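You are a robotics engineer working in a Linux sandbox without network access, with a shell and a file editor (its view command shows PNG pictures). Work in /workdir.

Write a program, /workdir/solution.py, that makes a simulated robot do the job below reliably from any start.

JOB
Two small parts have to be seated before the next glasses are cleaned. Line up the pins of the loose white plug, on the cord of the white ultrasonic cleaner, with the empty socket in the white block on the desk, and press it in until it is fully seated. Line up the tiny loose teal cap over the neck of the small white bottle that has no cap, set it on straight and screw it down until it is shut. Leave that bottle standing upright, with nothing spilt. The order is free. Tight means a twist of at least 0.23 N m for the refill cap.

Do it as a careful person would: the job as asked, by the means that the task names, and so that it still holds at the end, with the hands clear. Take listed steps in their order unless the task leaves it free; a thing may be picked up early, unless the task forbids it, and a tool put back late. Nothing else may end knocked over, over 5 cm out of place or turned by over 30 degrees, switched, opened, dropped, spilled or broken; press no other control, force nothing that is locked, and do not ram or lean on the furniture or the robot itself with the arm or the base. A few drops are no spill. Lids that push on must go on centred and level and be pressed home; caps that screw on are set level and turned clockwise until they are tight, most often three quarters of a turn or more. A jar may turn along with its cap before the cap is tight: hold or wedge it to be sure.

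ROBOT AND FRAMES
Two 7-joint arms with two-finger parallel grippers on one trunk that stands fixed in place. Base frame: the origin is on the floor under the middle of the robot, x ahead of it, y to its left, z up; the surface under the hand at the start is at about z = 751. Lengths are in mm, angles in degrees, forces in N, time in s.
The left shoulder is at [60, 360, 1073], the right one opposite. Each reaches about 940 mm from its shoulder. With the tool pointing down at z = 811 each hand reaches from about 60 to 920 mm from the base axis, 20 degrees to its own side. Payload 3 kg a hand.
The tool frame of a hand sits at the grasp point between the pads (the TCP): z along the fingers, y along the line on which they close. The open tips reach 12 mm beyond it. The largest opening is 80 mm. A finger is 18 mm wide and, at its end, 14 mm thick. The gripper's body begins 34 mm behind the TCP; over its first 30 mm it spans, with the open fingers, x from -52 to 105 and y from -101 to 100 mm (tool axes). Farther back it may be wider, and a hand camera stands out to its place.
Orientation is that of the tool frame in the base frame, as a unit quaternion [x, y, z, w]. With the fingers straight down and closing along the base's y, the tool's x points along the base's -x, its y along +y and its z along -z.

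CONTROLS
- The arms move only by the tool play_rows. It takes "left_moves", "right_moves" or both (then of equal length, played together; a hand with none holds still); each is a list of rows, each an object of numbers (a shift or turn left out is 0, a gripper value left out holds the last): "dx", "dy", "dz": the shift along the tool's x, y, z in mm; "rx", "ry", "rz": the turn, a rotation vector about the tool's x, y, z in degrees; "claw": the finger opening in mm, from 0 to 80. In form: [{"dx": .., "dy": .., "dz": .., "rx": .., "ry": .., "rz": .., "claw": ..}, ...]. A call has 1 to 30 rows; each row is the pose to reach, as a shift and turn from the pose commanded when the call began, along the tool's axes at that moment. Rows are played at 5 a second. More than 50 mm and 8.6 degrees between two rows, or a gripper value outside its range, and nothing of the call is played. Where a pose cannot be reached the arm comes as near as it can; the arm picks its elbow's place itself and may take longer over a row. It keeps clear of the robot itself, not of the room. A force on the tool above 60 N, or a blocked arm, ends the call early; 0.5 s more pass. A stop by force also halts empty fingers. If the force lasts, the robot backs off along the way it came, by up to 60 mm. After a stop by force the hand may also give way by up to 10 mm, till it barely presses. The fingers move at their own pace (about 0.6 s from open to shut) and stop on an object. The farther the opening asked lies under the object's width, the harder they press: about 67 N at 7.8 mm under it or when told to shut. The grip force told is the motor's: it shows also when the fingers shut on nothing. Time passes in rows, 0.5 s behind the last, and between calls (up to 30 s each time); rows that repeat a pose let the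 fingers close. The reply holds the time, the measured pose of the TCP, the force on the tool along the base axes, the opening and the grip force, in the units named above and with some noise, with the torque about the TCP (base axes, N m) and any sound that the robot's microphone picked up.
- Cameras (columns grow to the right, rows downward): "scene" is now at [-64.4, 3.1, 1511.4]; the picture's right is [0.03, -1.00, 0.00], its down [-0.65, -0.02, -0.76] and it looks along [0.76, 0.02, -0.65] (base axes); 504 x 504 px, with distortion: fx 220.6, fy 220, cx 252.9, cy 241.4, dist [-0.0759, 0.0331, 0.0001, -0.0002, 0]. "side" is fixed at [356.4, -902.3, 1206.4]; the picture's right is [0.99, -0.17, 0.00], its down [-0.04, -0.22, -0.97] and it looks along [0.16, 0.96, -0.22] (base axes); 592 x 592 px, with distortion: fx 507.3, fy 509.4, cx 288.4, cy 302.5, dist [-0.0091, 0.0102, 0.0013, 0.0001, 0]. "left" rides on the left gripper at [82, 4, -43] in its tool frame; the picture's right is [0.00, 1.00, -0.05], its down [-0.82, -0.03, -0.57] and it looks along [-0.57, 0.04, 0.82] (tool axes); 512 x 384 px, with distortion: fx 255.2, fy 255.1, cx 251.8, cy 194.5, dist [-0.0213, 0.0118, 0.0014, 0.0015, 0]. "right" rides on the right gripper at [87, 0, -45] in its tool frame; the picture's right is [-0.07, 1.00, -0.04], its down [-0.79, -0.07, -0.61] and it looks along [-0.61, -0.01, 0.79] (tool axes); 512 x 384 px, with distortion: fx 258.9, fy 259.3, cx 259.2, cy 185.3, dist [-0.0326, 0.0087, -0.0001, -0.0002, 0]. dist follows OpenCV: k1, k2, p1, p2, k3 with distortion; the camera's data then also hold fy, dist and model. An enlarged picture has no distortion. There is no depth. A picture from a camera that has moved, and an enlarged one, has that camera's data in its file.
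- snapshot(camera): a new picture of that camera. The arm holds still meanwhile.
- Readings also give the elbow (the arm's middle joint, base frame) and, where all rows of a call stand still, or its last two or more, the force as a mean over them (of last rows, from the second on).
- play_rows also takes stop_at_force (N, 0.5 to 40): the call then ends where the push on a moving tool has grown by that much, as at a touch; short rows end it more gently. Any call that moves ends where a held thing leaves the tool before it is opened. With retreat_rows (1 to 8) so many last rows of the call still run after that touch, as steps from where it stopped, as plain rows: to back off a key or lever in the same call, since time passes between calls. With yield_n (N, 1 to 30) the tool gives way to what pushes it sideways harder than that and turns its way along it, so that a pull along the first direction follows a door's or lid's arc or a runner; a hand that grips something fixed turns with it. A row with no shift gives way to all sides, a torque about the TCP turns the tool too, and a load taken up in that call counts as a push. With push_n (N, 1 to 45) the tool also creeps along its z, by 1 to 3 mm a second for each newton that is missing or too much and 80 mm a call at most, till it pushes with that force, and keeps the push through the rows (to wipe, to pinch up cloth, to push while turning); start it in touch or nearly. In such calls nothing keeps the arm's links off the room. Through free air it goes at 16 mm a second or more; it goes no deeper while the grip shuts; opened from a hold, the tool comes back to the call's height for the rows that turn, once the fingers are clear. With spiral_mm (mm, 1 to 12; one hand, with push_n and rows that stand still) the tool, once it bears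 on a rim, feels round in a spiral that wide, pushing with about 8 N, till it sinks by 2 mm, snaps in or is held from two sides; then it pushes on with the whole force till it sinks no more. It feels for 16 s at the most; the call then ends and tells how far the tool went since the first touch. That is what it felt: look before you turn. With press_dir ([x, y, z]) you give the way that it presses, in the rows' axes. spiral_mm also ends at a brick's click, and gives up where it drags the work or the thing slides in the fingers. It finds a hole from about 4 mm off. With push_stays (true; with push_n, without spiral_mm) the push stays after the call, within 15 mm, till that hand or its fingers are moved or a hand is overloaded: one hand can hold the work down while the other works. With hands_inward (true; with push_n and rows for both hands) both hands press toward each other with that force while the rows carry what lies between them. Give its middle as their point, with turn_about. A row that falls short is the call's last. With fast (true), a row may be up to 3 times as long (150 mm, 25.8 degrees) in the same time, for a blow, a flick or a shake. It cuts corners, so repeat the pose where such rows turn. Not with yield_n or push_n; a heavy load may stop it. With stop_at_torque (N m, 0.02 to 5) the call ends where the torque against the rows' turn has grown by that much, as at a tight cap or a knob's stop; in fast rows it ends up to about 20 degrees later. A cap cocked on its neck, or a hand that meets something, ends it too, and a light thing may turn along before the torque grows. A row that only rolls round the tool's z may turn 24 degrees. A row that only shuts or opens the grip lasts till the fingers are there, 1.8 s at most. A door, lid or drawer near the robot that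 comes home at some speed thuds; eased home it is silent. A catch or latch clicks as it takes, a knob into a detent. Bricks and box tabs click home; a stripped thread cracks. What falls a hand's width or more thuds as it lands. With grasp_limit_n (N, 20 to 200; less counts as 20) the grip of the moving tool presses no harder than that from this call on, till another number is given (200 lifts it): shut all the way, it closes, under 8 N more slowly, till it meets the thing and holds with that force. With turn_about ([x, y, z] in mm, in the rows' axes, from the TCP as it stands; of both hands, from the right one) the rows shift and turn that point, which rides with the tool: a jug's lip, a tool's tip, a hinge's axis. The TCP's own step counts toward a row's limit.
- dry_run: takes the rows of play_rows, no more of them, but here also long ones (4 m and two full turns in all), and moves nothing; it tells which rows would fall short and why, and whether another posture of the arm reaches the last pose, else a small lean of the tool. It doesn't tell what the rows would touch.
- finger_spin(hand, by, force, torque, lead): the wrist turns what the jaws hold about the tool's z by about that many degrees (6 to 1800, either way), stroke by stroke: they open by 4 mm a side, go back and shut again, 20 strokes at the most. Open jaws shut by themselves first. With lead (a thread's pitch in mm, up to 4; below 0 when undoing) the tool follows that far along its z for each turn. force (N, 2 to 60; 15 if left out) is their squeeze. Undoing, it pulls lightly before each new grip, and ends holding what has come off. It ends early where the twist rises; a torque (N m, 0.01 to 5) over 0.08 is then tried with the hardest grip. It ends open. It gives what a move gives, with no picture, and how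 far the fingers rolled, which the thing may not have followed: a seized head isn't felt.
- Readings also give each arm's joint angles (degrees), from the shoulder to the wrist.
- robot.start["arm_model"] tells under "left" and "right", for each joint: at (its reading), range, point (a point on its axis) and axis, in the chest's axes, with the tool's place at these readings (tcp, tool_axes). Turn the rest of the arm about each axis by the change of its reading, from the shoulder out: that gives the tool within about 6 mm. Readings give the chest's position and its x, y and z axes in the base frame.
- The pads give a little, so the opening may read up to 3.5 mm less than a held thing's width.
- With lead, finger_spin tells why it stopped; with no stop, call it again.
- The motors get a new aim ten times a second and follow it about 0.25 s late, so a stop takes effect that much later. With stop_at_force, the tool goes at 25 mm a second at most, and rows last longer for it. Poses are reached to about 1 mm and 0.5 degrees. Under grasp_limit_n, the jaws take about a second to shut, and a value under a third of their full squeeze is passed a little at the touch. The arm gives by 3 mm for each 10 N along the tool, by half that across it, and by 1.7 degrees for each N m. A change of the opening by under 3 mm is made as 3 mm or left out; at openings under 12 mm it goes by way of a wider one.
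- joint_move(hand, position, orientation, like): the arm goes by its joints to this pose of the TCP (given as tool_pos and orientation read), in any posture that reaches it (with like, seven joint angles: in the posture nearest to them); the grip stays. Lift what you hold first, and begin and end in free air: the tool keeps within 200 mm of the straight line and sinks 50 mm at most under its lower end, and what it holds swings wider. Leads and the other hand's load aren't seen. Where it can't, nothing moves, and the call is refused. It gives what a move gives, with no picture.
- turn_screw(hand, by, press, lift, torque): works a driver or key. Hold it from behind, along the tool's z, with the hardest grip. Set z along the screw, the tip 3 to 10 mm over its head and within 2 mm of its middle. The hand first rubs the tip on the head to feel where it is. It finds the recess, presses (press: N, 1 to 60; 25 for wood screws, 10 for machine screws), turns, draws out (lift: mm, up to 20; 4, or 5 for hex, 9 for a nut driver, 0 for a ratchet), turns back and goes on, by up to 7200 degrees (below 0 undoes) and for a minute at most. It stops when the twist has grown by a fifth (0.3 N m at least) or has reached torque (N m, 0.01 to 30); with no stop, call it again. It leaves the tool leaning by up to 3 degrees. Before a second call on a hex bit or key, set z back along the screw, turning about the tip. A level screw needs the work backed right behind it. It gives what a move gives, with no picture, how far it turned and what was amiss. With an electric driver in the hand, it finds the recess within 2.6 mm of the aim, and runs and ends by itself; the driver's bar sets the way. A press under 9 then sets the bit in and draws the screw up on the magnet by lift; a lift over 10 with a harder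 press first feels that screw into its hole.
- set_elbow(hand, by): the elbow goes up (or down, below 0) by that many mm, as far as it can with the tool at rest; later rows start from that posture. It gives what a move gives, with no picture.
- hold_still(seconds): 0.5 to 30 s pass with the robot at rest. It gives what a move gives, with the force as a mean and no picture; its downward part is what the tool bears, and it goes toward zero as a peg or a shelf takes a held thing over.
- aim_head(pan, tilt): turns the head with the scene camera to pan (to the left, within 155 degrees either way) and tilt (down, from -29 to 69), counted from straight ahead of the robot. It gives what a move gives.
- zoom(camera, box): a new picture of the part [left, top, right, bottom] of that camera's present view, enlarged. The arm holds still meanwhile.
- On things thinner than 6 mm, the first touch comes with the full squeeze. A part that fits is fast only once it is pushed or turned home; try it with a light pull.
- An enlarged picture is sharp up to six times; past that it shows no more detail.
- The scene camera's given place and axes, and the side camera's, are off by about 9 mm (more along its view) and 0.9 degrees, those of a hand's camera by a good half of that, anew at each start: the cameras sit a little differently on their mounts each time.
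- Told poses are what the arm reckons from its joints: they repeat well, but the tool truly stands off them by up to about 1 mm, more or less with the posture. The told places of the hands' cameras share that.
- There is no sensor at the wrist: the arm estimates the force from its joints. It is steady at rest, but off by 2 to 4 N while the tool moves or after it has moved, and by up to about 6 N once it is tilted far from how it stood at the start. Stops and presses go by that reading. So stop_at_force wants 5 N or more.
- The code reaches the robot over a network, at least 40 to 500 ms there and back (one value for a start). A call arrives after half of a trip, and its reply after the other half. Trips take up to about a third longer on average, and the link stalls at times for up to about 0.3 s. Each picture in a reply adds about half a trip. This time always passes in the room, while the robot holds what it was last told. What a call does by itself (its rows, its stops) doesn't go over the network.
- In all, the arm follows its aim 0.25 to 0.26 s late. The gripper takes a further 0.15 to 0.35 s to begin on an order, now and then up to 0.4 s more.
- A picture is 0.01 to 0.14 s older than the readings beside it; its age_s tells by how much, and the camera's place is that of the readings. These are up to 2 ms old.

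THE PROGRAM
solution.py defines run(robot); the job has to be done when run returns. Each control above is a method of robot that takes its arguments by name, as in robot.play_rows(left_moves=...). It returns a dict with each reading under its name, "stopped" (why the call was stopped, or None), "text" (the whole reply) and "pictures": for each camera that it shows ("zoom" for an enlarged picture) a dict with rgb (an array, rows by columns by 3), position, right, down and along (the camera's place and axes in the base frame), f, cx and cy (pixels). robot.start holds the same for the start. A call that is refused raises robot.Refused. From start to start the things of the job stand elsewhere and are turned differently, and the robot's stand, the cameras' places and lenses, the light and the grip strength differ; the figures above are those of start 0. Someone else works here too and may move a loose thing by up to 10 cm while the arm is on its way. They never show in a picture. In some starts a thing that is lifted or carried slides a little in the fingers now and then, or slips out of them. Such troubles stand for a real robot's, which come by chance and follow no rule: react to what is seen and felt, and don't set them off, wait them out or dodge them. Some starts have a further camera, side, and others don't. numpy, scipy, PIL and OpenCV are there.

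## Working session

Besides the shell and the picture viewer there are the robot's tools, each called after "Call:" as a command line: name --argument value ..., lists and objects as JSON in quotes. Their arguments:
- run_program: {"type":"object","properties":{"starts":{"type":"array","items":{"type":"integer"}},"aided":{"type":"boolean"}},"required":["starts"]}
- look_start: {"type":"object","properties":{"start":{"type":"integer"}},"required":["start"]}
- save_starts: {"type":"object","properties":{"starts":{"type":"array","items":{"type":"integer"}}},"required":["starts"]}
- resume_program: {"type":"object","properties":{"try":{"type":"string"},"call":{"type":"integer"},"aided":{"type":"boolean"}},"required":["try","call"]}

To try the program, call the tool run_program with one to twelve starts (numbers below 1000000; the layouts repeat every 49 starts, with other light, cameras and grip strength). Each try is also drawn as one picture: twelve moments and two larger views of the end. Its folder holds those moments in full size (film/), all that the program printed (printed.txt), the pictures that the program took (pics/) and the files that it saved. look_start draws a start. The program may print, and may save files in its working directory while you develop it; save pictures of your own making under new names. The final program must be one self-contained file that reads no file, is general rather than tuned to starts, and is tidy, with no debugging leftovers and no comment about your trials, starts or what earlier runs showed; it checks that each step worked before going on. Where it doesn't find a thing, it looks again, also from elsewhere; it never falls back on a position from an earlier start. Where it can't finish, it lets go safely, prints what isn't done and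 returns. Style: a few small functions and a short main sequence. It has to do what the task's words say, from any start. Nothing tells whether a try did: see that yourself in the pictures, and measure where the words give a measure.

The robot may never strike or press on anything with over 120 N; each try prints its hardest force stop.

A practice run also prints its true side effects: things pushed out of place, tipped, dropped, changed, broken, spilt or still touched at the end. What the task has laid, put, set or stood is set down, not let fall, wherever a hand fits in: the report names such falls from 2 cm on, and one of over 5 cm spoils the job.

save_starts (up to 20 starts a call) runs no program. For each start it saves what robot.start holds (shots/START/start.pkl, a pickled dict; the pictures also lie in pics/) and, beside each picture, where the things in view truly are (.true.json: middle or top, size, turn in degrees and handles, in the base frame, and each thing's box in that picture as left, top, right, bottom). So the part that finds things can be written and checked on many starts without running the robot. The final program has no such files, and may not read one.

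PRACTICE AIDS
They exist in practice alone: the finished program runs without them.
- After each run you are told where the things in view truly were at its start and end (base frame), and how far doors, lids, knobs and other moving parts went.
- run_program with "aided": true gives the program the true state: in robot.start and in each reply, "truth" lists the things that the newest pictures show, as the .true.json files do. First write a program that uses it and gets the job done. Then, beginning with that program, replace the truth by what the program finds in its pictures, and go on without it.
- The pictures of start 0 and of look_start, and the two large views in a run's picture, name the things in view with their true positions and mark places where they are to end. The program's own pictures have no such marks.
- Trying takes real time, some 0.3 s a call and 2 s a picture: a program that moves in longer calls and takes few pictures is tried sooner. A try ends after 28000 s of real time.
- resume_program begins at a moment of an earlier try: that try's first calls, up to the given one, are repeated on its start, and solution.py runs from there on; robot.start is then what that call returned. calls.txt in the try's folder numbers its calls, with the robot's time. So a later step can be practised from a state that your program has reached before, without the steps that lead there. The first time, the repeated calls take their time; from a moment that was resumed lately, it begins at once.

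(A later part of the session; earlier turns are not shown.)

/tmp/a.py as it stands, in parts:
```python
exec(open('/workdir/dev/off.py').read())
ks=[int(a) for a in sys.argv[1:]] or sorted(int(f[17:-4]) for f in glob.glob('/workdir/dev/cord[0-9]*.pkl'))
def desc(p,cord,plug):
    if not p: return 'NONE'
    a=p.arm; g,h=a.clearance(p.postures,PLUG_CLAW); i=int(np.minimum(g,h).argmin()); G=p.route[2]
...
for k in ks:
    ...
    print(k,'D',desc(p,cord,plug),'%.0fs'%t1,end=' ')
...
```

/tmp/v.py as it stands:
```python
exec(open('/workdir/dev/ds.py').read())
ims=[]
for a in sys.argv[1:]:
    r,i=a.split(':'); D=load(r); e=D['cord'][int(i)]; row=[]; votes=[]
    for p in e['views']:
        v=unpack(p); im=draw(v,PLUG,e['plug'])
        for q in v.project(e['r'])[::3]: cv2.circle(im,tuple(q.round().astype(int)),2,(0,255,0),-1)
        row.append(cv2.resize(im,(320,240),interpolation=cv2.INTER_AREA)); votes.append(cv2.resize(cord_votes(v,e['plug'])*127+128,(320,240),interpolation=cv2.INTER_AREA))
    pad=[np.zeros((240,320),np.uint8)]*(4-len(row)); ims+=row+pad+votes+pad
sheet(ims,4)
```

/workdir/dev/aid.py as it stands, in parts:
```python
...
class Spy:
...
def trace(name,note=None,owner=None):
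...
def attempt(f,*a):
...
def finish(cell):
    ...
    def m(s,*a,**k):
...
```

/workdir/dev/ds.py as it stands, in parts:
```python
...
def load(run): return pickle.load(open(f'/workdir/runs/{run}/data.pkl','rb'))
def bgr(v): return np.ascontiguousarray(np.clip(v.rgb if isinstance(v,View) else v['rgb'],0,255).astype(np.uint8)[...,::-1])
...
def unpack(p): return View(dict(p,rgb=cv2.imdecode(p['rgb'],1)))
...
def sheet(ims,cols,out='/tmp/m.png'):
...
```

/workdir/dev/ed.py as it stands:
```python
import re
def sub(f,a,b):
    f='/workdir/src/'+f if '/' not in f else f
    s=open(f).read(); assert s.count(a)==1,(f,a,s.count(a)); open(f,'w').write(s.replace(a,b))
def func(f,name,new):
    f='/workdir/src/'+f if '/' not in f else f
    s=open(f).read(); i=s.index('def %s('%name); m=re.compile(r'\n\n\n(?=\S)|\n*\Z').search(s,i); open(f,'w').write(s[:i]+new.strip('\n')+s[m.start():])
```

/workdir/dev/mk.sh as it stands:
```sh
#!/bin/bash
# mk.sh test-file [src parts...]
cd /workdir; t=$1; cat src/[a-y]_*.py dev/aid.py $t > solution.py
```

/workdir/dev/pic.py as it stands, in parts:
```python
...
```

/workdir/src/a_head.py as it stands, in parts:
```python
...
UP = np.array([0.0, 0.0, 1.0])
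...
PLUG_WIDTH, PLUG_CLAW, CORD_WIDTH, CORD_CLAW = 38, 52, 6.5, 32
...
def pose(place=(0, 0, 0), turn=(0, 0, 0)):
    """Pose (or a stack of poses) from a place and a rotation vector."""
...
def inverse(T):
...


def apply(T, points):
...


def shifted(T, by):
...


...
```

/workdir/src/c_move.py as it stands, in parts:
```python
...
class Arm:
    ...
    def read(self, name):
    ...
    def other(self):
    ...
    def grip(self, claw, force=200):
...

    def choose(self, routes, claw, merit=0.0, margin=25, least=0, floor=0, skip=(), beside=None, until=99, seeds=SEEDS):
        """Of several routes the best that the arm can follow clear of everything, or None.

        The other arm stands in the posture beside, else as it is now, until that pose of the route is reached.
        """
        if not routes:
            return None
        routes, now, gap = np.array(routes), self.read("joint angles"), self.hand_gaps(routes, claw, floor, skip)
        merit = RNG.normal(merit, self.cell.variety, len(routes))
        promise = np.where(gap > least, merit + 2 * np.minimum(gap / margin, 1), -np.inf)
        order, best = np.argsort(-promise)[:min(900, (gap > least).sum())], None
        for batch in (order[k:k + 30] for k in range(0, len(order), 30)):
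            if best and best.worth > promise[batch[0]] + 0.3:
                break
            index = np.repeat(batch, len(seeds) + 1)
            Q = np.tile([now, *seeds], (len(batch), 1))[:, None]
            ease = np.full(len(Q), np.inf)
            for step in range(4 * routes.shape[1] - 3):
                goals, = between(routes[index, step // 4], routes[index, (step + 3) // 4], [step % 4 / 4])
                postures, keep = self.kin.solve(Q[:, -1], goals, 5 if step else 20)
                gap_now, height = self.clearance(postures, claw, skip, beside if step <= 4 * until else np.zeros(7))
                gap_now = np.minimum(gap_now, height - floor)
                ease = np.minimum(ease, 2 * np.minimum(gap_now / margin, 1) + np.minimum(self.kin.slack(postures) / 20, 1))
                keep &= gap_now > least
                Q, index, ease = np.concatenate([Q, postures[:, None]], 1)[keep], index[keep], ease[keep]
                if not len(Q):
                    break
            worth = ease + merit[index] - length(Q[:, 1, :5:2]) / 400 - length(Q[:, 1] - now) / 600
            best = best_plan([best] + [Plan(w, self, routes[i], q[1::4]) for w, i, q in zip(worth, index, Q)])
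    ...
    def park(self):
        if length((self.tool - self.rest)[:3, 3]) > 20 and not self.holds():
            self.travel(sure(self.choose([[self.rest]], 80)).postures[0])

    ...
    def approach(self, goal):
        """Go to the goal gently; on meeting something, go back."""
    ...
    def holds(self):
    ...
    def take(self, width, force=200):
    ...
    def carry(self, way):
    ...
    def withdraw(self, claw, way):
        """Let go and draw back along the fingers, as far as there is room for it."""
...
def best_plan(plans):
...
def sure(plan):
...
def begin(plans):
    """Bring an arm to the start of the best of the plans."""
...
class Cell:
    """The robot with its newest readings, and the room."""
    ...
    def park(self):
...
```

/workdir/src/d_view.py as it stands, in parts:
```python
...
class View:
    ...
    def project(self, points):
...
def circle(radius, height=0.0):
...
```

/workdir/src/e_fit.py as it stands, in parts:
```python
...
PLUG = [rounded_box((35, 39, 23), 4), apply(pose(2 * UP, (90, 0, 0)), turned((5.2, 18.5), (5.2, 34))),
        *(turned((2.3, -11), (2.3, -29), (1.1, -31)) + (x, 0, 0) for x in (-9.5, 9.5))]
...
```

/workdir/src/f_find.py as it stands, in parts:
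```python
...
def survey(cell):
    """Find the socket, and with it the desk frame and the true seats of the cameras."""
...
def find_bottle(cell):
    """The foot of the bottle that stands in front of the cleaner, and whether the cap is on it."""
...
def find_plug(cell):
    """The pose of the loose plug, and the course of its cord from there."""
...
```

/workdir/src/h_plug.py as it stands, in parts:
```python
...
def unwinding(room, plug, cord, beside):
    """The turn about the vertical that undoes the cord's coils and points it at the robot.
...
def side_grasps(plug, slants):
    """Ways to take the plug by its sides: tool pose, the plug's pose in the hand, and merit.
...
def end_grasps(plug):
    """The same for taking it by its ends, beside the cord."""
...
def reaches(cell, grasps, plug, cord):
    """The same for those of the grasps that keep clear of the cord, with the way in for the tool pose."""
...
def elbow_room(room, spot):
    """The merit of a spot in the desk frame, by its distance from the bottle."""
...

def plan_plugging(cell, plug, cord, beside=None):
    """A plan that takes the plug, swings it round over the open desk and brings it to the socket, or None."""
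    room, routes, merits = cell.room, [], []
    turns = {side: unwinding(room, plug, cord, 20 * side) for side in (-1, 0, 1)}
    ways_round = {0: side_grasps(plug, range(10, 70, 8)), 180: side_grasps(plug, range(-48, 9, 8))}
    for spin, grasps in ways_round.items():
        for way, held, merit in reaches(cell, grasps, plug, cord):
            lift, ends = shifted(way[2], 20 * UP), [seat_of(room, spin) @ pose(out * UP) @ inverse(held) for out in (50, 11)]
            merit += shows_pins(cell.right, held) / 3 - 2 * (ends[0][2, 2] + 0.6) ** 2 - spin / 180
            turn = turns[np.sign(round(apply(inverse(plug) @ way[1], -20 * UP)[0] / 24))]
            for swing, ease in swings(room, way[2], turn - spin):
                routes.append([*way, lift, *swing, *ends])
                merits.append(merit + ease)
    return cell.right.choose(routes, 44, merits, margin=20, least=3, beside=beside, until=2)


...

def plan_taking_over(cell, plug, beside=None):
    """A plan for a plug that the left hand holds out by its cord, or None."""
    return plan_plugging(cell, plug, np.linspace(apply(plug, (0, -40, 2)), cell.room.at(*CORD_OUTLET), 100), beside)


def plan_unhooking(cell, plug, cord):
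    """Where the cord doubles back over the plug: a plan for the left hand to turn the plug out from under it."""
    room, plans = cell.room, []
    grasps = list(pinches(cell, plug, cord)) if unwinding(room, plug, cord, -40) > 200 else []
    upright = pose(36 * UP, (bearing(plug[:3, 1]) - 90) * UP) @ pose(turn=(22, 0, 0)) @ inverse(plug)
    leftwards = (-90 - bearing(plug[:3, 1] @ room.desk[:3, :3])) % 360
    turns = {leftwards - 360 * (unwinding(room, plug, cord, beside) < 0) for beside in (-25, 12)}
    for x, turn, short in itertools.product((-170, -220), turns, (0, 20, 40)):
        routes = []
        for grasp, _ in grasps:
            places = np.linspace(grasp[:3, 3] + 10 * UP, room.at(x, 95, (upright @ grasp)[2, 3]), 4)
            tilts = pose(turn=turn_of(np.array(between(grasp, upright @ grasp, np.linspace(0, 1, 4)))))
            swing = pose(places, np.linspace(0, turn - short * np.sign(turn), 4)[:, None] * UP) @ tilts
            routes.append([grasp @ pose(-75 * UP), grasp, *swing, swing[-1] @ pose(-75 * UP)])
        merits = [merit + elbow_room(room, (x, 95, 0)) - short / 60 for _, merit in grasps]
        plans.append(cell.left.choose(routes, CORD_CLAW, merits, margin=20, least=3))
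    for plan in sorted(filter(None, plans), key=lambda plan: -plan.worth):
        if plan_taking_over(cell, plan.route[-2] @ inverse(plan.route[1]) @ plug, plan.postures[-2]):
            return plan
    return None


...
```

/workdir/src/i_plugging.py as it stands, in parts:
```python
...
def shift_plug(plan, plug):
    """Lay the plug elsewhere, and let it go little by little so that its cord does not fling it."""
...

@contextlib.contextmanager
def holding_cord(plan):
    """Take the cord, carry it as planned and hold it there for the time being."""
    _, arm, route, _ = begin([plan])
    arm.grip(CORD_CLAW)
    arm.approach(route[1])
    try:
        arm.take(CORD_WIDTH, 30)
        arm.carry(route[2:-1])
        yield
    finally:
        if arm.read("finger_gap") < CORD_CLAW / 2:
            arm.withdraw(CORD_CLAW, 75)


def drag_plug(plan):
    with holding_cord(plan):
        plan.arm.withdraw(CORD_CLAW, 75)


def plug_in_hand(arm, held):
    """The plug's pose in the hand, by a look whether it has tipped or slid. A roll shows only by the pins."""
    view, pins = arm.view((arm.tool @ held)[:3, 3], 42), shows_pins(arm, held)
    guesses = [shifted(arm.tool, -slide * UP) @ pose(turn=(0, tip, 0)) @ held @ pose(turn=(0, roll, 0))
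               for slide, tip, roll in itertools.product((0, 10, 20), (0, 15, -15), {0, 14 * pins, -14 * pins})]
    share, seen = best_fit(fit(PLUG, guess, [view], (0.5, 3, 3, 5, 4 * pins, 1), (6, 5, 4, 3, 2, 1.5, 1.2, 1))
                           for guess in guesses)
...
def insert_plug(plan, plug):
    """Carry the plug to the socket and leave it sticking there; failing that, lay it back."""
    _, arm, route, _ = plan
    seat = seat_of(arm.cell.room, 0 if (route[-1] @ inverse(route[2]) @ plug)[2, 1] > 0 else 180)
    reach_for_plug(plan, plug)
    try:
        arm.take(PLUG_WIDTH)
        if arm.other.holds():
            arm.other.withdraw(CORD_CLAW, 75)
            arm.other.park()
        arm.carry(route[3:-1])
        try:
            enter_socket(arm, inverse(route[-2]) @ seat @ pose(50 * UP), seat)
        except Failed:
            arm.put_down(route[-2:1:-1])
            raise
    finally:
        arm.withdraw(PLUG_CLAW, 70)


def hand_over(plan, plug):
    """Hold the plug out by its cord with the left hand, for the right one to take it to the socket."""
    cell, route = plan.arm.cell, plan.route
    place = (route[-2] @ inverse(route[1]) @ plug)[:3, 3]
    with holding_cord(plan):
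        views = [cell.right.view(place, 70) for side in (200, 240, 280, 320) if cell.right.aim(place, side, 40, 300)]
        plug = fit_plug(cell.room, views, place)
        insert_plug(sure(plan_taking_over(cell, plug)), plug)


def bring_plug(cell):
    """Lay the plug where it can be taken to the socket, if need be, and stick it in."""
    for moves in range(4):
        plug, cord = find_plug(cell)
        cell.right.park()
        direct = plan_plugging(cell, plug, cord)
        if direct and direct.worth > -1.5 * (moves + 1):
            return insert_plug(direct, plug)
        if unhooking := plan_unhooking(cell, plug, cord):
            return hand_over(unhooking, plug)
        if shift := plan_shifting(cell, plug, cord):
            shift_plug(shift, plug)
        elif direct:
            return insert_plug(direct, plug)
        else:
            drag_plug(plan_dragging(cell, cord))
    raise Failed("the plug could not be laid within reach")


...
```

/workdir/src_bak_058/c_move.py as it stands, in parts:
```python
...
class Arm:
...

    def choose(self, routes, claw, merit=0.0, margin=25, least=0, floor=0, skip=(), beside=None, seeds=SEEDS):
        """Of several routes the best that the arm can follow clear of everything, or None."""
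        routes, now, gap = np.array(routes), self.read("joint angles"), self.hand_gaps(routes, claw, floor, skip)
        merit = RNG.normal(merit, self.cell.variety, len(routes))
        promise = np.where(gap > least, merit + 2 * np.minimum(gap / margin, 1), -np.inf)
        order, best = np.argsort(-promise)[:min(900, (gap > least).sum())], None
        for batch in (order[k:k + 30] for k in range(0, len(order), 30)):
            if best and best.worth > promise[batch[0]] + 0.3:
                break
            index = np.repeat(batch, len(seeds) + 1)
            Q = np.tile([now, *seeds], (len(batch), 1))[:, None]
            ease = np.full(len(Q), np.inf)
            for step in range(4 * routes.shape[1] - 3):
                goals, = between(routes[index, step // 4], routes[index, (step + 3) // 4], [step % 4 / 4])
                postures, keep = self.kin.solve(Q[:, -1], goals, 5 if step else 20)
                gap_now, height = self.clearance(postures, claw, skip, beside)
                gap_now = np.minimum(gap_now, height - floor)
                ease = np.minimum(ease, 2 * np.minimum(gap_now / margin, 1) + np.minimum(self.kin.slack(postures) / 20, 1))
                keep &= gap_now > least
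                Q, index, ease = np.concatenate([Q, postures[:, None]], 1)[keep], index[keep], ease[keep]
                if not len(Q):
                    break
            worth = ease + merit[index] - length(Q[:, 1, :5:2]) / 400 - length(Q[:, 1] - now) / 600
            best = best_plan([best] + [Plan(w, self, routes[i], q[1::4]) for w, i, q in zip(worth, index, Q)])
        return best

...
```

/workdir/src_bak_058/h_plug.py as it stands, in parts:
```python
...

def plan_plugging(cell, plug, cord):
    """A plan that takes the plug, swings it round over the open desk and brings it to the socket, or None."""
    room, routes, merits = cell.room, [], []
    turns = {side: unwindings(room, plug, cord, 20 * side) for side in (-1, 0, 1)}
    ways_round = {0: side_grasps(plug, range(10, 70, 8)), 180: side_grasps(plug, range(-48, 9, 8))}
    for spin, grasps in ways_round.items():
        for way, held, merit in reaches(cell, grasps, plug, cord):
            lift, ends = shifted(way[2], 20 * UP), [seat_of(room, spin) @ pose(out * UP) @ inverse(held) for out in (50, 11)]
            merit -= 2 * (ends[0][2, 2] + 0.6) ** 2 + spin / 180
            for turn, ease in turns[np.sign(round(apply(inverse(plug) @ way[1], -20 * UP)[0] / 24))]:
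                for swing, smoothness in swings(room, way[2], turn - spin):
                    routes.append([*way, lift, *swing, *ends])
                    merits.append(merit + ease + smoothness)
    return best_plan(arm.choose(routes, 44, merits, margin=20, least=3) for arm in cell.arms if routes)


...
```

View /tmp/m.png

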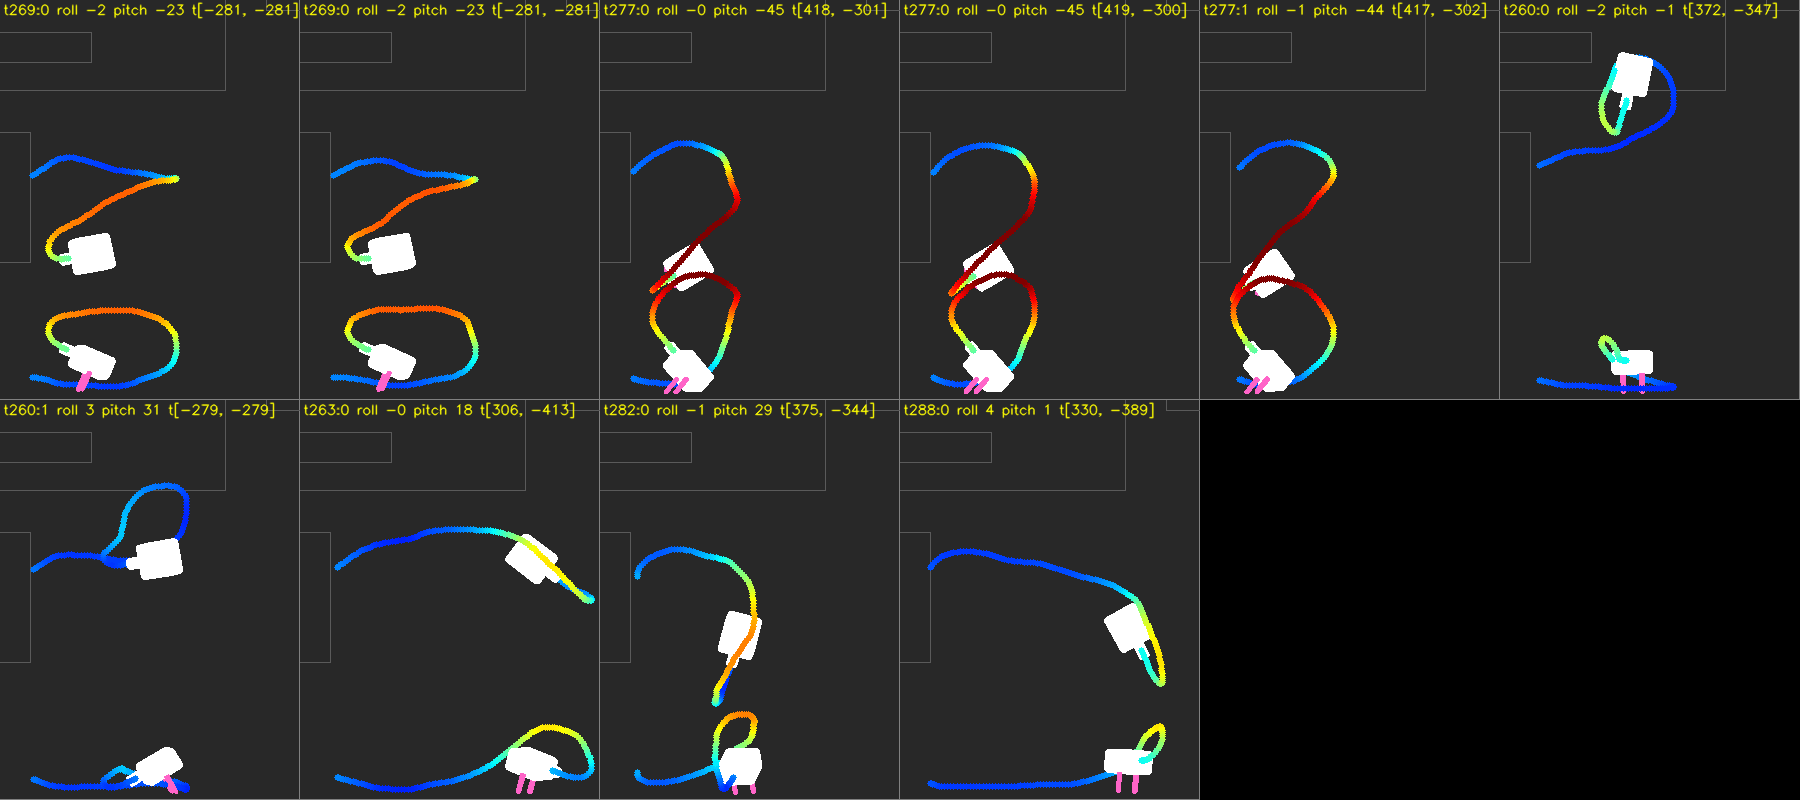

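```bash
cd /workdir && grep -n -A14 "confirm plug" runs/063_start277/long.txt | cut -c1-230 | head -70; cat dev/pics.py dev/v.py
```

```text
114:  confirm plug 0.88 [0.74 0.11 0.34] [-1.26 -1.39  0.02]
115-   #103 play_ r 190.0 [709.0, -52.8, 803.9] F [0.7, 1.4, 1.0] Tz -0.08 0.08 gap 51.9 0.1 [-6. 56. 28. 89. 49. 44. 58.] {'stop_at_force': 12} 
116-   #104 play_ r 191.1 [708.3, -53.1, 804.4] F [1.0, 0.9, 0.7] Tz -0.08 0.11 gap 51.9 0.0 [-6. 56. 28. 89. 49. 44. 58.]  
117-   #105 play_ r 192.7 [707.3, -53.6, 803.1] F [2.0, -0.5, 0.5] Tz -0.09 0.32 gap 51.9 0.0 [-6. 56. 28. 89. 49. 44. 58.]  
118-   #106 play_ r 194.2 [708.5, -53.2, 804.0] F [2.1, -0.5, 0.3] Tz -0.08 0.25 gap 51.9 0.0 [-6. 56. 28. 89. 49. 44. 58.]  
119-   #107 play_ r 195.7 [707.8, -52.5, 803.7] F [2.5, 0.4, 0.4] Tz -0.09 0.24 gap 51.9 0.1 [-6. 56. 28. 90. 49. 43. 57.]  
120-   #108 play_ r 196.9 [708.8, -53.2, 803.2] F [2.4, 0.5, 0.5] Tz -0.08 0.23 gap 51.9 0.0 [-6. 56. 28. 89. 49. 44. 58.] {'stop_at_force': 12} 
121-   #109 play_ r 198.0 [707.6, -53.5, 803.6] F [1.9, 0.9, 1.1] Tz -0.09 0.18 gap 51.9 0.0 [-6. 56. 28. 89. 49. 44. 58.]  
122-   #110 play_ r 199.6 [709.0, -53.0, 804.2] F [2.5, 0.0, 1.2] Tz -0.09 0.22 gap 51.9 0.1 [-6. 56. 28. 89. 49. 43. 58.]  
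123-   #111 play_ r 201.1 [707.8, -52.8, 803.5] F [0.8, 0.8, 0.1] Tz -0.1 0.0 gap 51.9 0.1 [-6. 56. 28. 89. 50. 44. 58.]  
124-   #112 play_ r 202.6 [708.4, -54.2, 804.6] F [0.7, 0.8, 0.6] Tz -0.11 0.06 gap 51.9 0.0 [-6. 56. 28. 89. 49. 44. 58.]  
125-   #113 zoom right
126:  confirm plug 0.92 [0.08 1.78 2.4 ] [-1.77  1.68  0.81]
127-   #114 play_ r 205.9 [704.9, -24.9, 786.0] F [1.0, -2.8, 4.1] Tz -0.09 0.07 gap 51.9 0.4 [-3. 59. 29. 87. 50. 41. 58.] {'stop_at_force': 12} 
128-   #115 play_ r 207.1 [705.2, -24.7, 784.8] F [0.4, -1.5, 2.9] Tz -0.1 0.13 gap 51.9 0.1 [-3. 59. 28. 87. 50. 41. 58.]  
129-   #116 play_ r 208.6 [705.4, -26.0, 785.0] F [0.8, 0.1, 2.5] Tz -0.11 0.16 gap 51.9 0.0 [-3. 59. 28. 86. 49. 42. 58.]  
130-   #117 play_ r 210.2 [705.6, -25.8, 785.1] F [3.0, -0.9, 2.6] Tz -0.07 0.31 gap 51.9 0.0 [-3. 59. 28. 87. 50. 41. 58.]  
131-   #118 play_ r 211.7 [705.7, -25.6, 785.4] F [0.2, -0.7, 1.3] Tz -0.07 0.2 gap 51.9 0.1 [-3. 59. 28. 87. 50. 41. 58.]  
132-   #119 play_ r 213.4 [705.1, -25.4, 785.5] F [0.8, -0.3, 1.5] Tz -0.07 0.25 gap 0.0 33.2 [-3. 59. 28. 86. 49. 42. 58.]  
133-   #120 play_ r 215.2 [705.1, -25.1, 785.4] F [1.1, 2.0, 1.1] Tz -0.07 0.21 gap 58.3 0.1 [-3. 59. 28. 87. 50. 41. 58.]  
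134-   #121 play_ r 217.5 [710.0, -85.8, 827.7] F [1.5, 2.9, -1.0] Tz -0.07 0.14 gap 58.3 0.1 [-9. 52. 27. 92. 49. 47. 58.]  
135-#121 shift_plug FAILED the fingers missed what they should take
136-TROUBLE plug_in the fingers missed what they should take
137-   #122 joint r 219.8 [652.9, -83.9, 937.8] F [1.3, 0.2, -0.1] Tz -0.05 0.12 gap 58.3 0.0 [ -2.  30.  22. 103.  33.  54.  40.]  
138-   #123 joint r 221.6 [575.6, -135.6, 1019.5] F [-0.4, 1.8, 1.0] Tz -0.09 0.08 gap 58.3 0.0 [  3.   9.  16. 115.  20.  64.  16.]  
139-   #124 joint r 223.3 [502.0, -235.4, 1068.2] F [0.2, 1.1, 0.0] Tz -0.07 0.07 gap 58.3 0.1 [ -0.  -7.  13. 125.   9.  75.   2.]  
140-   #125 joint r 225.6 [432.9, -365.2, 1123.2] F [-0.1, 2.1, -2.1] Tz -0.03 0.09 gap 58.3 0.1 [ -5. -23.   6. 133.  -2.  85.  -7.]  
--
196:  confirm plug 0.89 [0.35 0.3  0.11] [-0.61 -1.82 -0.49]
197-   #171 play_ r 316.6 [704.4, -27.0, 809.3] F [0.5, 0.3, 0.9] Tz 0.0 0.15 gap 52.1 0.1 [ 0. 54. 25. 88. 38. 41. 70.] {'stop_at_force': 12} 
198-   #172 play_ r 317.7 [704.7, -28.5, 808.9] F [2.6, 1.6, 0.2] Tz 0.0 0.23 gap 52.1 0.1 [ 0. 54. 25. 88. 38. 40. 70.]  
199-   #173 play_ r 319.2 [704.1, -28.0, 809.6] F [1.3, -0.3, 1.0] Tz 0.0 0.07 gap 52.1 0.1 [ 0. 54. 25. 88. 38. 41. 70.]  
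200-   #174 play_ r 320.8 [704.6, -28.1, 808.3] F [1.9, 0.6, 1.0] Tz -0.01 0.31 gap 52.1 0.2 [ 0. 54. 25. 88. 38. 41. 70.]  
201-   #175 play_ r 322.3 [704.0, -27.8, 809.4] F [2.7, 0.0, 1.4] Tz -0.01 0.29 gap 52.1 0.0 [ 0. 53. 25. 88. 39. 40. 70.]  
202-   #176 play_ r 323.4 [705.2, -28.1, 809.5] F [0.2, 0.4, 0.2] Tz 0.0 0.16 gap 52.1 0.2 [ 0. 54. 25. 88. 38. 41. 70.] {'stop_at_force': 12} 
203-   #177 play_ r 324.6 [704.3, -27.1, 808.9] F [0.6, 2.2, -0.4] Tz 0.01 0.16 gap 52.1 0.0 [ 0. 54. 25. 88. 38. 41. 70.]  
204-   #178 play_ r 326.1 [704.5, -28.3, 809.6] F [2.1, 1.8, 0.3] Tz 0.03 0.32 gap 52.1 0.0 [ 0. 53. 25. 88. 39. 41. 70.]  
205-   #179 play_ r 327.6 [704.6, -28.5, 808.7] F [-0.4, 0.3, 1.7] Tz 0.02 -0.02 gap 52.1 0.0 [ 0. 54. 25. 88. 38. 41. 70.]  
206-   #180 play_ r 329.2 [704.7, -27.7, 809.3] F [1.1, 0.6, 2.3] Tz 0.03 0.24 gap 52.1 0.2 [ 0. 54. 25. 88. 38. 40. 69.]  
207-   #181 zoom right
208:  confirm plug 0.32 [-0.96 -0.53  0.11] [-5.76 -9.98 -5.58]
209-   #182 play_ r 332.0 [709.4, -75.2, 857.0] F [2.2, 1.9, 1.3] Tz 0.02 0.36 gap 52.1 0.1 [-4. 46. 25. 92. 39. 46. 69.]  
210-#182 shift_plug FAILED the plug is no longer where it was seen
211-TROUBLE plug_in the plug is no longer where it was seen
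212-   #183 joint r 334.4 [653.3, -124.1, 955.4] F [0.9, 0.8, -1.2] Tz 0.01 0.14 gap 52.1 0.1 [ -2.  24.  20. 107.  28.  51.  60.]  
213-   #184 joint r 336.8 [595.4, -203.8, 1046.7] F [-0.3, 0.8, 0.5] Tz 0.03 0.03 gap 52.1 0.0 [ -6.   5.  18. 117.  18.  62.  42.]  
214-   #185 joint r 339.3 [511.2, -265.9, 1106.0] F [-0.5, 0.2, -1.8] Tz 0.02 0.12 gap 52.1 0.0 [ -2. -11.  10. 124.   9.  76.  17.]  
215-   #186 joint r 341.0 [448.6, -368.1, 1146.3] F [-1.6, 2.4, -1.3] Tz -0.01 0.09 gap 52.1 0.1 [ -4. -24.   4. 130.  -2.  84.  -5.]  
216-   #187 joint r 343.2 [400.3, -479.5, 1200.3] F [-1.4, 0.5, 0.1] Tz 0.01 0.0 gap 52.1 0.1 [-10. -36.  -7. 134.  -4.  82. -15.]  
217-   #188 zoom scene
218-CLEANER moved [0. 0. 0.]
219-END 343.2
220-   #189 aim_head 
# pics.py RUN:a-b ...: small sheet of zoom pictures
import sys; sys.path.insert(0,'/workdir/dev')
from pic import pics
exec(open('/workdir/dev/ds.py').read())
import json
os.path.exists('/tmp/m.png') and os.remove('/tmp/m.png')
ims=[]; W=int(os.environ.get('W',280))
for a in sys.argv[1:]:
    r,*sp=a.split(':'); P=pics(runs(r)[0])
    for s in sp:
        for n in range(int(s.split('-')[0]),int(s.split('-')[-1])+1):
            if n in P:
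                im=cv2.imread(P[n]); im=np.clip(im*(225/np.percentile(im,99)),0,255).astype(np.uint8)
                try:
                    if json.load(open(P[n][:-3]+'json'))['down'][2]>0: im=im[::-1,::-1]
                except Exception: pass
                ims.append(label(cv2.resize(im,(W,W*3//4),interpolation=cv2.INTER_AREA),r[9:]+' #%d'%n))
sheet(ims,min(len(ims),1700//W))
# v.py RUN:idx ... near views of the plug with the traced cord
exec(open('/workdir/dev/ds.py').read())
ims=[]
for a in sys.argv[1:]:
    r,i=a.split(':'); D=load(runs(r)[0]); e=[e for e in D['cord'] if 'plug' in e][int(i)]
    for p in ([e['views'][0]]+e['views'][-4:]):
        v=unpack(p); mid=(e['plug'][:3,3]*2+apply(D['desk'],CORD_OUTLET))/3; im=bgr(v); im=np.clip(im*(230/np.percentile(im,99)),0,255).astype(np.uint8)
        for q in v.project(e['r'])[::3]: cv2.circle(im,tuple((q*8).round().astype(int)),5,(0,0,255),-1,cv2.LINE_AA,3)
        k=int(140*v.scale(mid)); ims.append(label(cv2.resize(cv2.getRectSubPix(im,(2*k,2*k),tuple(v.project(mid).round())),(300,300),interpolation=cv2.INTER_CUBIC),a[-6:]+' %.0f'%e['score']))
sheet(ims,5)
```

```bash
cd /workdir && python - <<'EOF'
exec(open('dev/ed.py').read())
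def drop(f,name):
    f='/workdir/src/'+f; s=open(f).read(); i=s.index('def %s('%name); m=re.compile(r'\n\n\n(?=\S)').search(s,i); open(f,'w').write(s[:i]+s[m.end():])
for n in ('pinches','plan_taking_over','plan_unhooking'): drop('h_plug.py',n)
drop('i_plugging.py','hand_over'); drop('i_plugging.py','holding_cord')
sub('i_plugging.py','@contextlib.contextmanager\n','')
func('i_plugging.py','drag_plug','''
def drag_plug(plan):
    _, arm, route, _ = begin([plan])
    arm.grip(CORD_CLAW)
    arm.approach(route[1])
    try:
        arm.take(CORD_WIDTH, 30)
        arm.carry(route[2:-1])
    finally:
        arm.withdraw(CORD_CLAW, 75)
''')
sub('i_plugging.py','''        if arm.other.holds():
            arm.other.withdraw(CORD_CLAW, 75)
            arm.other.park()
''','')
sub('i_plugging.py','''        if unhooking := plan_unhooking(cell, plug, cord):
            return hand_over(unhooking, plug)
''','')
sub('h_plug.py','def plan_plugging(cell, plug, cord, beside=None)','def plan_plugging(cell, plug, cord)')
sub('h_plug.py',', beside=beside, until=2)',')')
sub('c_move.py','beside=None, until=99, seeds','beside=None, seeds')
sub('c_move.py','''clear of everything, or None.

        The other arm stands in the posture beside, else as it is now, until that pose of the route is reached.
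''','''clear of everything, or None.

        The other arm stands in the posture beside, else as it is now.
''')
sub('c_move.py','beside if step <= 4 * until else np.zeros(7))','beside)')
sub('c_move.py',' > 20 and not self.holds():',' > 20:')
EOF
cat >> dev/ed.py <<'EOF'

def drop(f,name):
    f='/workdir/src/'+f; s=open(f).read(); i=s.index('def %s('%name); m=re.compile(r'\n\n\n(?=\S)').search(s,i); open(f,'w').write(s[:i]+s[m.end():])
EOF
python - <<'EOF'
exec(open('/workdir/dev/ds.py').read())
ims=[]
for r,i in (('062_start263',-1),('062_start288',-1),('062_start282',-1)):
    D=load(r); e=[e for e in D['cord'] if 'plug' in e][i]
    for j in (0,2):
        v=unpack(e['views'][j])
        g=np.mgrid[100:-450:-1.5,400:-100:-1.5,0:1].reshape(3,367,334).transpose(1,2,0)
        im=cv2.remap(bgr(v),v.project(apply(D['desk'],g.reshape(-1,3))).reshape(367,334,2).astype(np.float32),None,cv2.INTER_LINEAR)
        for x in range(-400,101,100):
            for y in range(-100,401,100): cv2.circle(im,(int((400-y)/1.5),int((100-x)/1.5)),1,(0,0,255),-1)
        ims.append(im)
sheet(ims,4)
EOF
```

```text
(no output)
```

View /tmp/m.png

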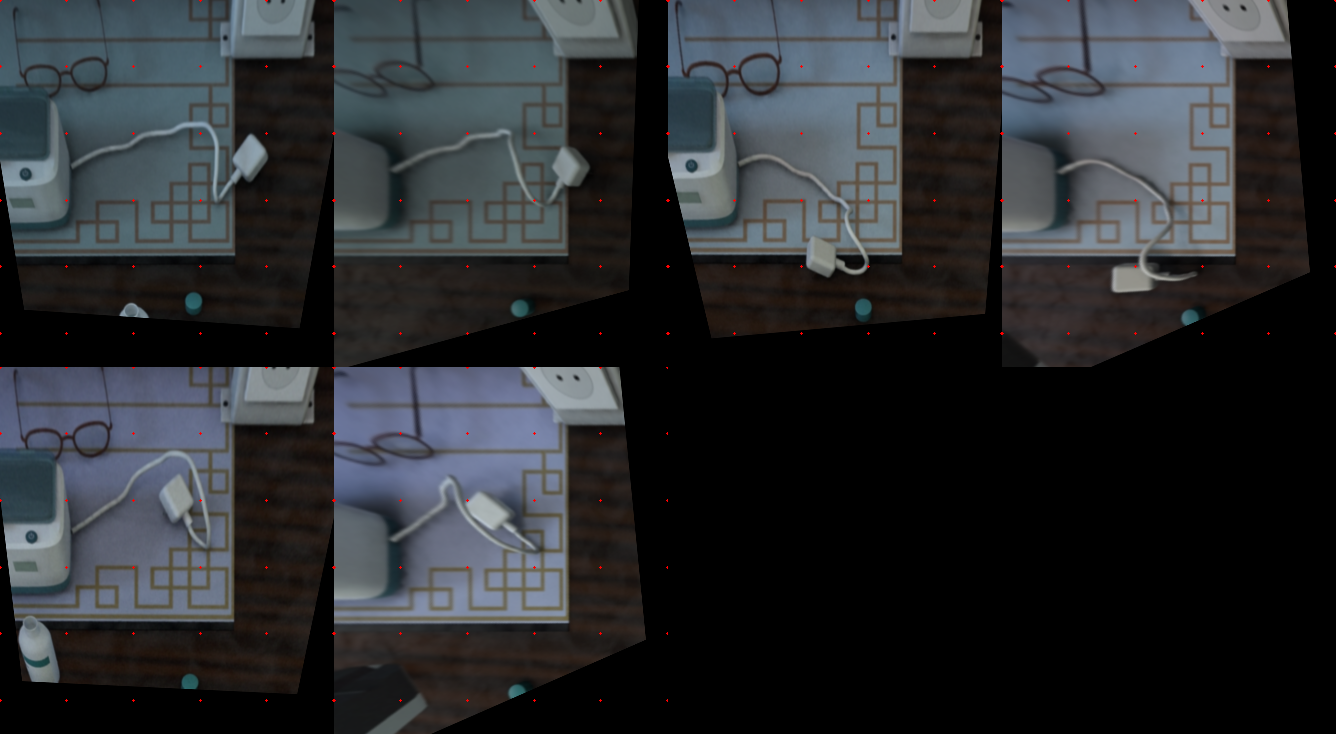

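```bash
cd /workdir && cat > dev/t12.py <<'EOF'
def plan_exp(cell, plug, cord, spots, nose):
    room=cell.room; routes, merits = [], []
    for way, held, merit in reaches(cell, (*side_grasps(plug, range(0, 360, 10)), *end_grasps(plug)), plug, cord):
        beside=20*np.sign(round(apply(inverse(plug) @ way[1], -20 * UP)[0] / 24))
        if unwinding(room,plug,cord,beside)>0: continue
        for spot,less in itertools.product(spots,(0,15,30)):
          for pitch in (22,0,-18):
            rest=room.desk@pose((*spot,0),(nose+less-90)*UP)@pose(turn=(pitch,0,0))
            rest=shifted(rest,-(apply(rest, np.concatenate(PLUG))[:, 2].min() - room.desk[2, 3] - 1)*UP)
            put = rest @ inverse(held)
            routes.append([*way, shifted(way[2], 15 * UP), shifted(put, 15 * UP), put, put @ pose(-75 * UP)])
            merits.append(merit - less/20 - (22-pitch)/20 + elbow_room(room,(*spot,0)) - max(0, cell.room.desk[2, 3] + 17 - put[2, 3]))
    return best_plan(arm.choose(routes, PLUG_CLAW, merits, margin=20, least=3) for arm in cell.arms)
trace('plan_exp',_pd)
def run(robot):
    cell=Cell(robot)
    def go():
        survey(cell); find_bottle(cell)
        for k in range(3):
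            plug,cord=find_plug(cell); cell.right.park()
            p=plan_plugging(cell,plug,cord)
            if (p and p.worth>0) or k==2: break
            attempt(lambda: shift_plug(sure(plan_exp(cell,plug,cord,[(-170,0),(-210,0),(-250,10)],-80)),plug))
    attempt(go); finish(cell)
EOF
dev/mk.sh dev/t12.py
```

```text
(no output)
```

Call:
run_program --starts '[282,288,263,277]' --aided true

```text
start 282: the program ran to its end; ended at 376 s after 243 calls; force stops 0; side effects: none; picture: runs/064_start282/film.png
truly, at the start (base frame, mm): ultrasonic cleaner plug middle [582.0, 34.0, 760.0], turned -102.0 degrees; socket middle [825.0, -130.0, 819.0], turned -86.0 degrees; refill bottle middle [426.0, 176.0, 791.0], turned 172.0 degrees; keyboard middle [797.0, 194.0, 1027.0], turned -84.0 degrees; cleaner lid middle [614.0, 252.0, 832.0], turned to -0.0 degrees (shut 0.0, open 98.0); cleaner start button middle [556.0, 188.0, 823.0], slid to -0.0 (shut 0.0, open 2.0); ultrasonic cleaner cord middle [591.0, 59.0, 778.0]; refill cap middle [424.0, -40.0, 746.0], turned -30.0 degrees; refill cap middle [535.0, 534.0, 840.0], turned -61.0 degrees; ultrasonic cleaner middle [603.0, 251.0, 781.0], turned -86.0 degrees; monitor screen middle [887.0, 592.0, 1246.0], turned to -0.0 degrees (shut 0.0, open 15.0); empty refill bottle middle [535.0, 534.0, 792.0], turned -61.0 degrees
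truly, at the end (base frame, mm): ultrasonic cleaner plug middle [637.0, -93.0, 761.0], turned -80.0 degrees; socket middle [825.0, -130.0, 819.0], turned -86.0 degrees; refill bottle middle [426.0, 176.0, 791.0], turned 172.0 degrees; refill cap middle [535.0, 534.0, 840.0], turned -61.0 degrees; measuring jug middle [337.0, 615.0, 811.0], turned -77.0 degrees; empty refill bottle middle [535.0, 534.0, 792.0], turned -61.0 degrees
truly, parts that move: cleaner lid turns from 0 (shut) to 98 (open) degrees: -0 at the start, -0 to -0 on the way, -0 at the end; cleaner start button slides from 0 (shut) to 2 (open) mm: -0 at the start, -0 to -0 on the way, -0 at the end; monitor screen turns from 0 (shut) to 15 (open) degrees: -0 at the start, -0 to -0 on the way, -0 at the end; reading glasses left temple turns from 84 (shut) to 0 (open) degrees: 0 at the start, 0 to 0 on the way, 0 at the end; desk lamp switch slides from 0 (shut) to 2 (open) mm: -0 at the start, -0 to -0 on the way, -0 at the end; reading glasses right temple turns from 88 (shut) to 0 (open) degrees: 0 at the start, 0 to 0 on the way, 0 at the end; top pedestal drawer slides from 0 (shut) to 455 (open) mm: 0 at the start, 0 to 0 on the way, 0 at the end; middle pedestal drawer slides from 0 (shut) to 455 (open) mm: 0 at the start, 0 to 0 on the way, 0 at the end

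start 288: the program ran to its end; ended at 228 s after 166 calls; force stops 0; side effects: none; picture: runs/064_start288/film.png
truly, at the start (base frame, mm): ultrasonic cleaner plug middle [621.0, -76.0, 780.0], turned -66.0 degrees; socket middle [841.0, -188.0, 837.0], turned -96.0 degrees; refill bottle middle [349.0, -60.0, 809.0], turned 92.0 degrees; cleaner start button middle [627.0, 169.0, 841.0], slid to -0.0 (shut 0.0, open 2.0); cleaner lid middle [694.0, 223.0, 850.0], turned to -0.0 degrees (shut 0.0, open 98.0); keyboard middle [865.0, 136.0, 1047.0], turned -94.0 degrees; ultrasonic cleaner middle [683.0, 224.0, 800.0], turned -96.0 degrees
truly, at the end (base frame, mm): ultrasonic cleaner plug middle [621.0, -76.0, 780.0], turned -66.0 degrees; socket middle [841.0, -188.0, 837.0], turned -96.0 degrees; refill bottle middle [349.0, -60.0, 809.0], turned 92.0 degrees; refill cap middle [655.0, 532.0, 858.0], turned -94.0 degrees; measuring jug middle [534.0, 678.0, 830.0], turned -114.0 degrees
truly, parts that move: cleaner start button slides from 0 (shut) to 2 (open) mm: -0 at the start, -0 to -0 on the way, -0 at the end; cleaner lid turns from 0 (shut) to 98 (open) degrees: -0 at the start, -0 to -0 on the way, -0 at the end; reading glasses left temple turns from 84 (shut) to 0 (open) degrees: 0 at the start, 0 to 0 on the way, 0 at the end; desk lamp switch slides from 0 (shut) to 2 (open) mm: -0 at the start, -0 to -0 on the way, -0 at the end; reading glasses right temple turns from 88 (shut) to 0 (open) degrees: 0 at the start, 0 to 0 on the way, 0 at the end

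start 263: the program ran to its end; ended at 238 s after 166 calls; force stops 0; side effects: none; picture: runs/064_start263/film.png
truly, at the start (base frame, mm): ultrasonic cleaner plug middle [631.0, 20.0, 764.0], turned -33.0 degrees; socket middle [796.0, -62.0, 822.0], turned -87.0 degrees; refill bottle middle [342.0, 104.0, 794.0], turned -75.0 degrees; keyboard middle [779.0, 270.0, 1032.0], turned -81.0 degrees; cleaner lid middle [587.0, 322.0, 836.0], turned to -0.0 degrees (shut 0.0, open 98.0); cleaner start button middle [529.0, 258.0, 826.0], slid to -0.0 (shut 0.0, open 2.0); ultrasonic cleaner middle [576.0, 321.0, 785.0], turned -87.0 degrees; reading glasses middle [730.0, 231.0, 765.0], turned -79.0 degrees; ultrasonic cleaner cord middle [629.0, 64.0, 772.0]; refill cap middle [507.0, 623.0, 843.0], turned -91.0 degrees; reading glasses right temple middle [799.0, 308.0, 764.0], turned to 0.0 degrees (shut 88.0, open 0.0); lens brush middle [605.0, 539.0, 750.0], turned 15.0 degrees
truly, at the end (base frame, mm): ultrasonic cleaner plug middle [631.0, 20.0, 764.0], turned -33.0 degrees; socket middle [796.0, -62.0, 822.0], turned -87.0 degrees; refill bottle middle [342.0, 104.0, 794.0], turned -75.0 degrees; refill cap middle [507.0, 623.0, 843.0], turned -91.0 degrees; cleaner lid middle [587.0, 322.0, 836.0], turned to -0.0 degrees (shut 0.0, open 98.0); empty refill bottle middle [507.0, 623.0, 796.0], turned -91.0 degrees
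truly, parts that move: cleaner lid turns from 0 (shut) to 98 (open) degrees: -0 at the start, -0 to -0 on the way, -0 at the end; cleaner start button slides from 0 (shut) to 2 (open) mm: -0 at the start, -0 to -0 on the way, -0 at the end; reading glasses right temple turns from 88 (shut) to 0 (open) degrees: 0 at the start, 0 to 0 on the way, 0 at the end; reading glasses left temple turns from 84 (shut) to 0 (open) degrees: 0 at the start, 0 to 0 on the way, 0 at the end; desk lamp switch slides from 0 (shut) to 2 (open) mm: -0 at the start, -0 to -0 on the way, -0 at the end; top pedestal drawer slides from 0 (shut) to 455 (open) mm: 0 at the start, 0 to 0 on the way, 0 at the end

start 277: the program ran to its end; ended at 402 s after 213 calls; force stops 0; side effects: none; picture: runs/064_start277/film.png
truly, at the start (base frame, mm): ultrasonic cleaner plug middle [702.0, -15.0, 774.0], turned -154.0 degrees; socket middle [951.0, -277.0, 837.0], turned -96.0 degrees; refill bottle middle [553.0, 68.0, 809.0], turned -103.0 degrees; cleaner start button middle [736.0, 80.0, 841.0], slid to -0.0 (shut 0.0, open 2.0); cleaner lid middle [803.0, 134.0, 850.0], turned to -0.0 degrees (shut 0.0, open 98.0); ultrasonic cleaner middle [792.0, 135.0, 799.0], turned -96.0 degrees; refill cap middle [590.0, -137.0, 764.0], turned -72.0 degrees; ultrasonic cleaner cord middle [763.0, -30.0, 824.0]; refill cap middle [777.0, 437.0, 858.0], turned -81.0 degrees
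truly, at the end (base frame, mm): ultrasonic cleaner plug middle [706.0, 12.0, 779.0], turned -152.0 degrees; socket middle [951.0, -277.0, 837.0], turned -96.0 degrees; refill bottle middle [553.0, 68.0, 809.0], turned -103.0 degrees; measuring jug middle [619.0, 561.0, 829.0], turned -139.0 degrees
truly, parts that move: cleaner start button slides from 0 (shut) to 2 (open) mm: -0 at the start, -0 to -0 on the way, -0 at the end; cleaner lid turns from 0 (shut) to 98 (open) degrees: -0 at the start, -0 to -0 on the way, -0 at the end; reading glasses left temple turns from 84 (shut) to 0 (open) degrees: 0 at the start, 0 to 0 on the way, 0 at the end; desk lamp switch slides from 0 (shut) to 2 (open) mm: -0 at the start, -0 to -0 on the way, -0 at the end; reading glasses right temple turns from 88 (shut) to 0 (open) degrees: 0 at the start, 0 to 0 on the way, 0 at the end; top pedestal drawer slides from 0 (shut) to 455 (open) mm: 0 at the start, 0 to 0 on the way, 0 at the end
```

```bash
cd /workdir && python dev/s3.py 064; grep -h -E "plan_exp|ailed" runs/064*/log.txt | cut -c1-200; python dev/tops.py 064_start282:0 064_start282:1 064_start282:2 064_start277:1 064_start277:2
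```

```text
064_start263:
  #91 z0.95 fit 0.93
  #126 z0.95 fit 0.93
  #159 z0.95 fit 0.93
  cleaner [0. 0. 0.]
064_start277:
  #88 z0.71 fit 0.94 p(-10.82r){side^H l13 r6 h5.9 a24 w-99} e(-2.07r){side l55 r18 h2.9 a0 w1} c0.89 c0.92
  #152 z0.71 fit 0.95 p(-7.38r){side^H l37 r13 h5.5 a0 w257} e(-4.02r){side l45 r8 h6.4 a0 w-13} c0.9 c0.38
  #206 z0.7 fit 0.94
  cleaner [0. 0. 0.]
064_start282:
  #89 z0.88 fit 0.94 e(1.26l){END l46 r40 h0.0 a-0 w-64} c0.87 c0.76 shift
  #163 z0.61 fit 0.95 p(-6.14r){side^H l33 r17 h2.5 a0 w183} e(0.97l){END l20 r60 h0.0 a0 w-86} c0.96 c0.99 shift
  #236 z0.72 fit 0.89 p(-8.73r){side^H l17 r20 h4.3 a8 w-176}
  cleaner [0. 0. 0.]
064_start288:
  #96 z1. fit 0.91
  #128 z1. fit 0.91 p(-3.71r){side^ l33 r-14 h0.5 a24 w172}
  #160 z1. fit 0.91
  cleaner [0. 0. 0.]
#96 plan_exp  NONE 
failed no arm can get there
#131 plan_exp  NONE 
failed no arm can get there
#93 plan_exp Plan(-2.07 right [-12.  49.  29.  94.  48.  48.  58.] [ 728.4 -239.2  867.5] z[ 0.02 -0.21 -0.98] h94) {side l55 r18 h2.9 a0 w1} 
failed the fingers missed what they should take
#157 plan_exp Plan(-4.02 right [18. 51. -5. 77. 54. 69. 58.] [ 688.5 -211.8  863.3] z[ 0.03 -0.37 -0.93] h94) {side l45 r8 h6.4 a0 w-13} 
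failed the plug is no longer where it was seen
#94 plan_exp Plan(1.26 left [ 39.  33.  14. 109. -62.  65.  -0.] [ 579.4 -128.   837.9] z[ 0.69 -0.13 -0.71] h13) {END l46 r40 h0.0 a-0 w-64} 
#168 plan_exp Plan(0.97 left [ 34.  49.  13.  74. -35.  59. -18.] [ 521.2 -144.5  814.6] z[ 0.89  0.02 -0.46] h13) {END l20 r60 h0.0 a0 w-86} 
#101 plan_exp  NONE 
failed no arm can get there
#133 plan_exp  NONE 
failed no arm can get there
```

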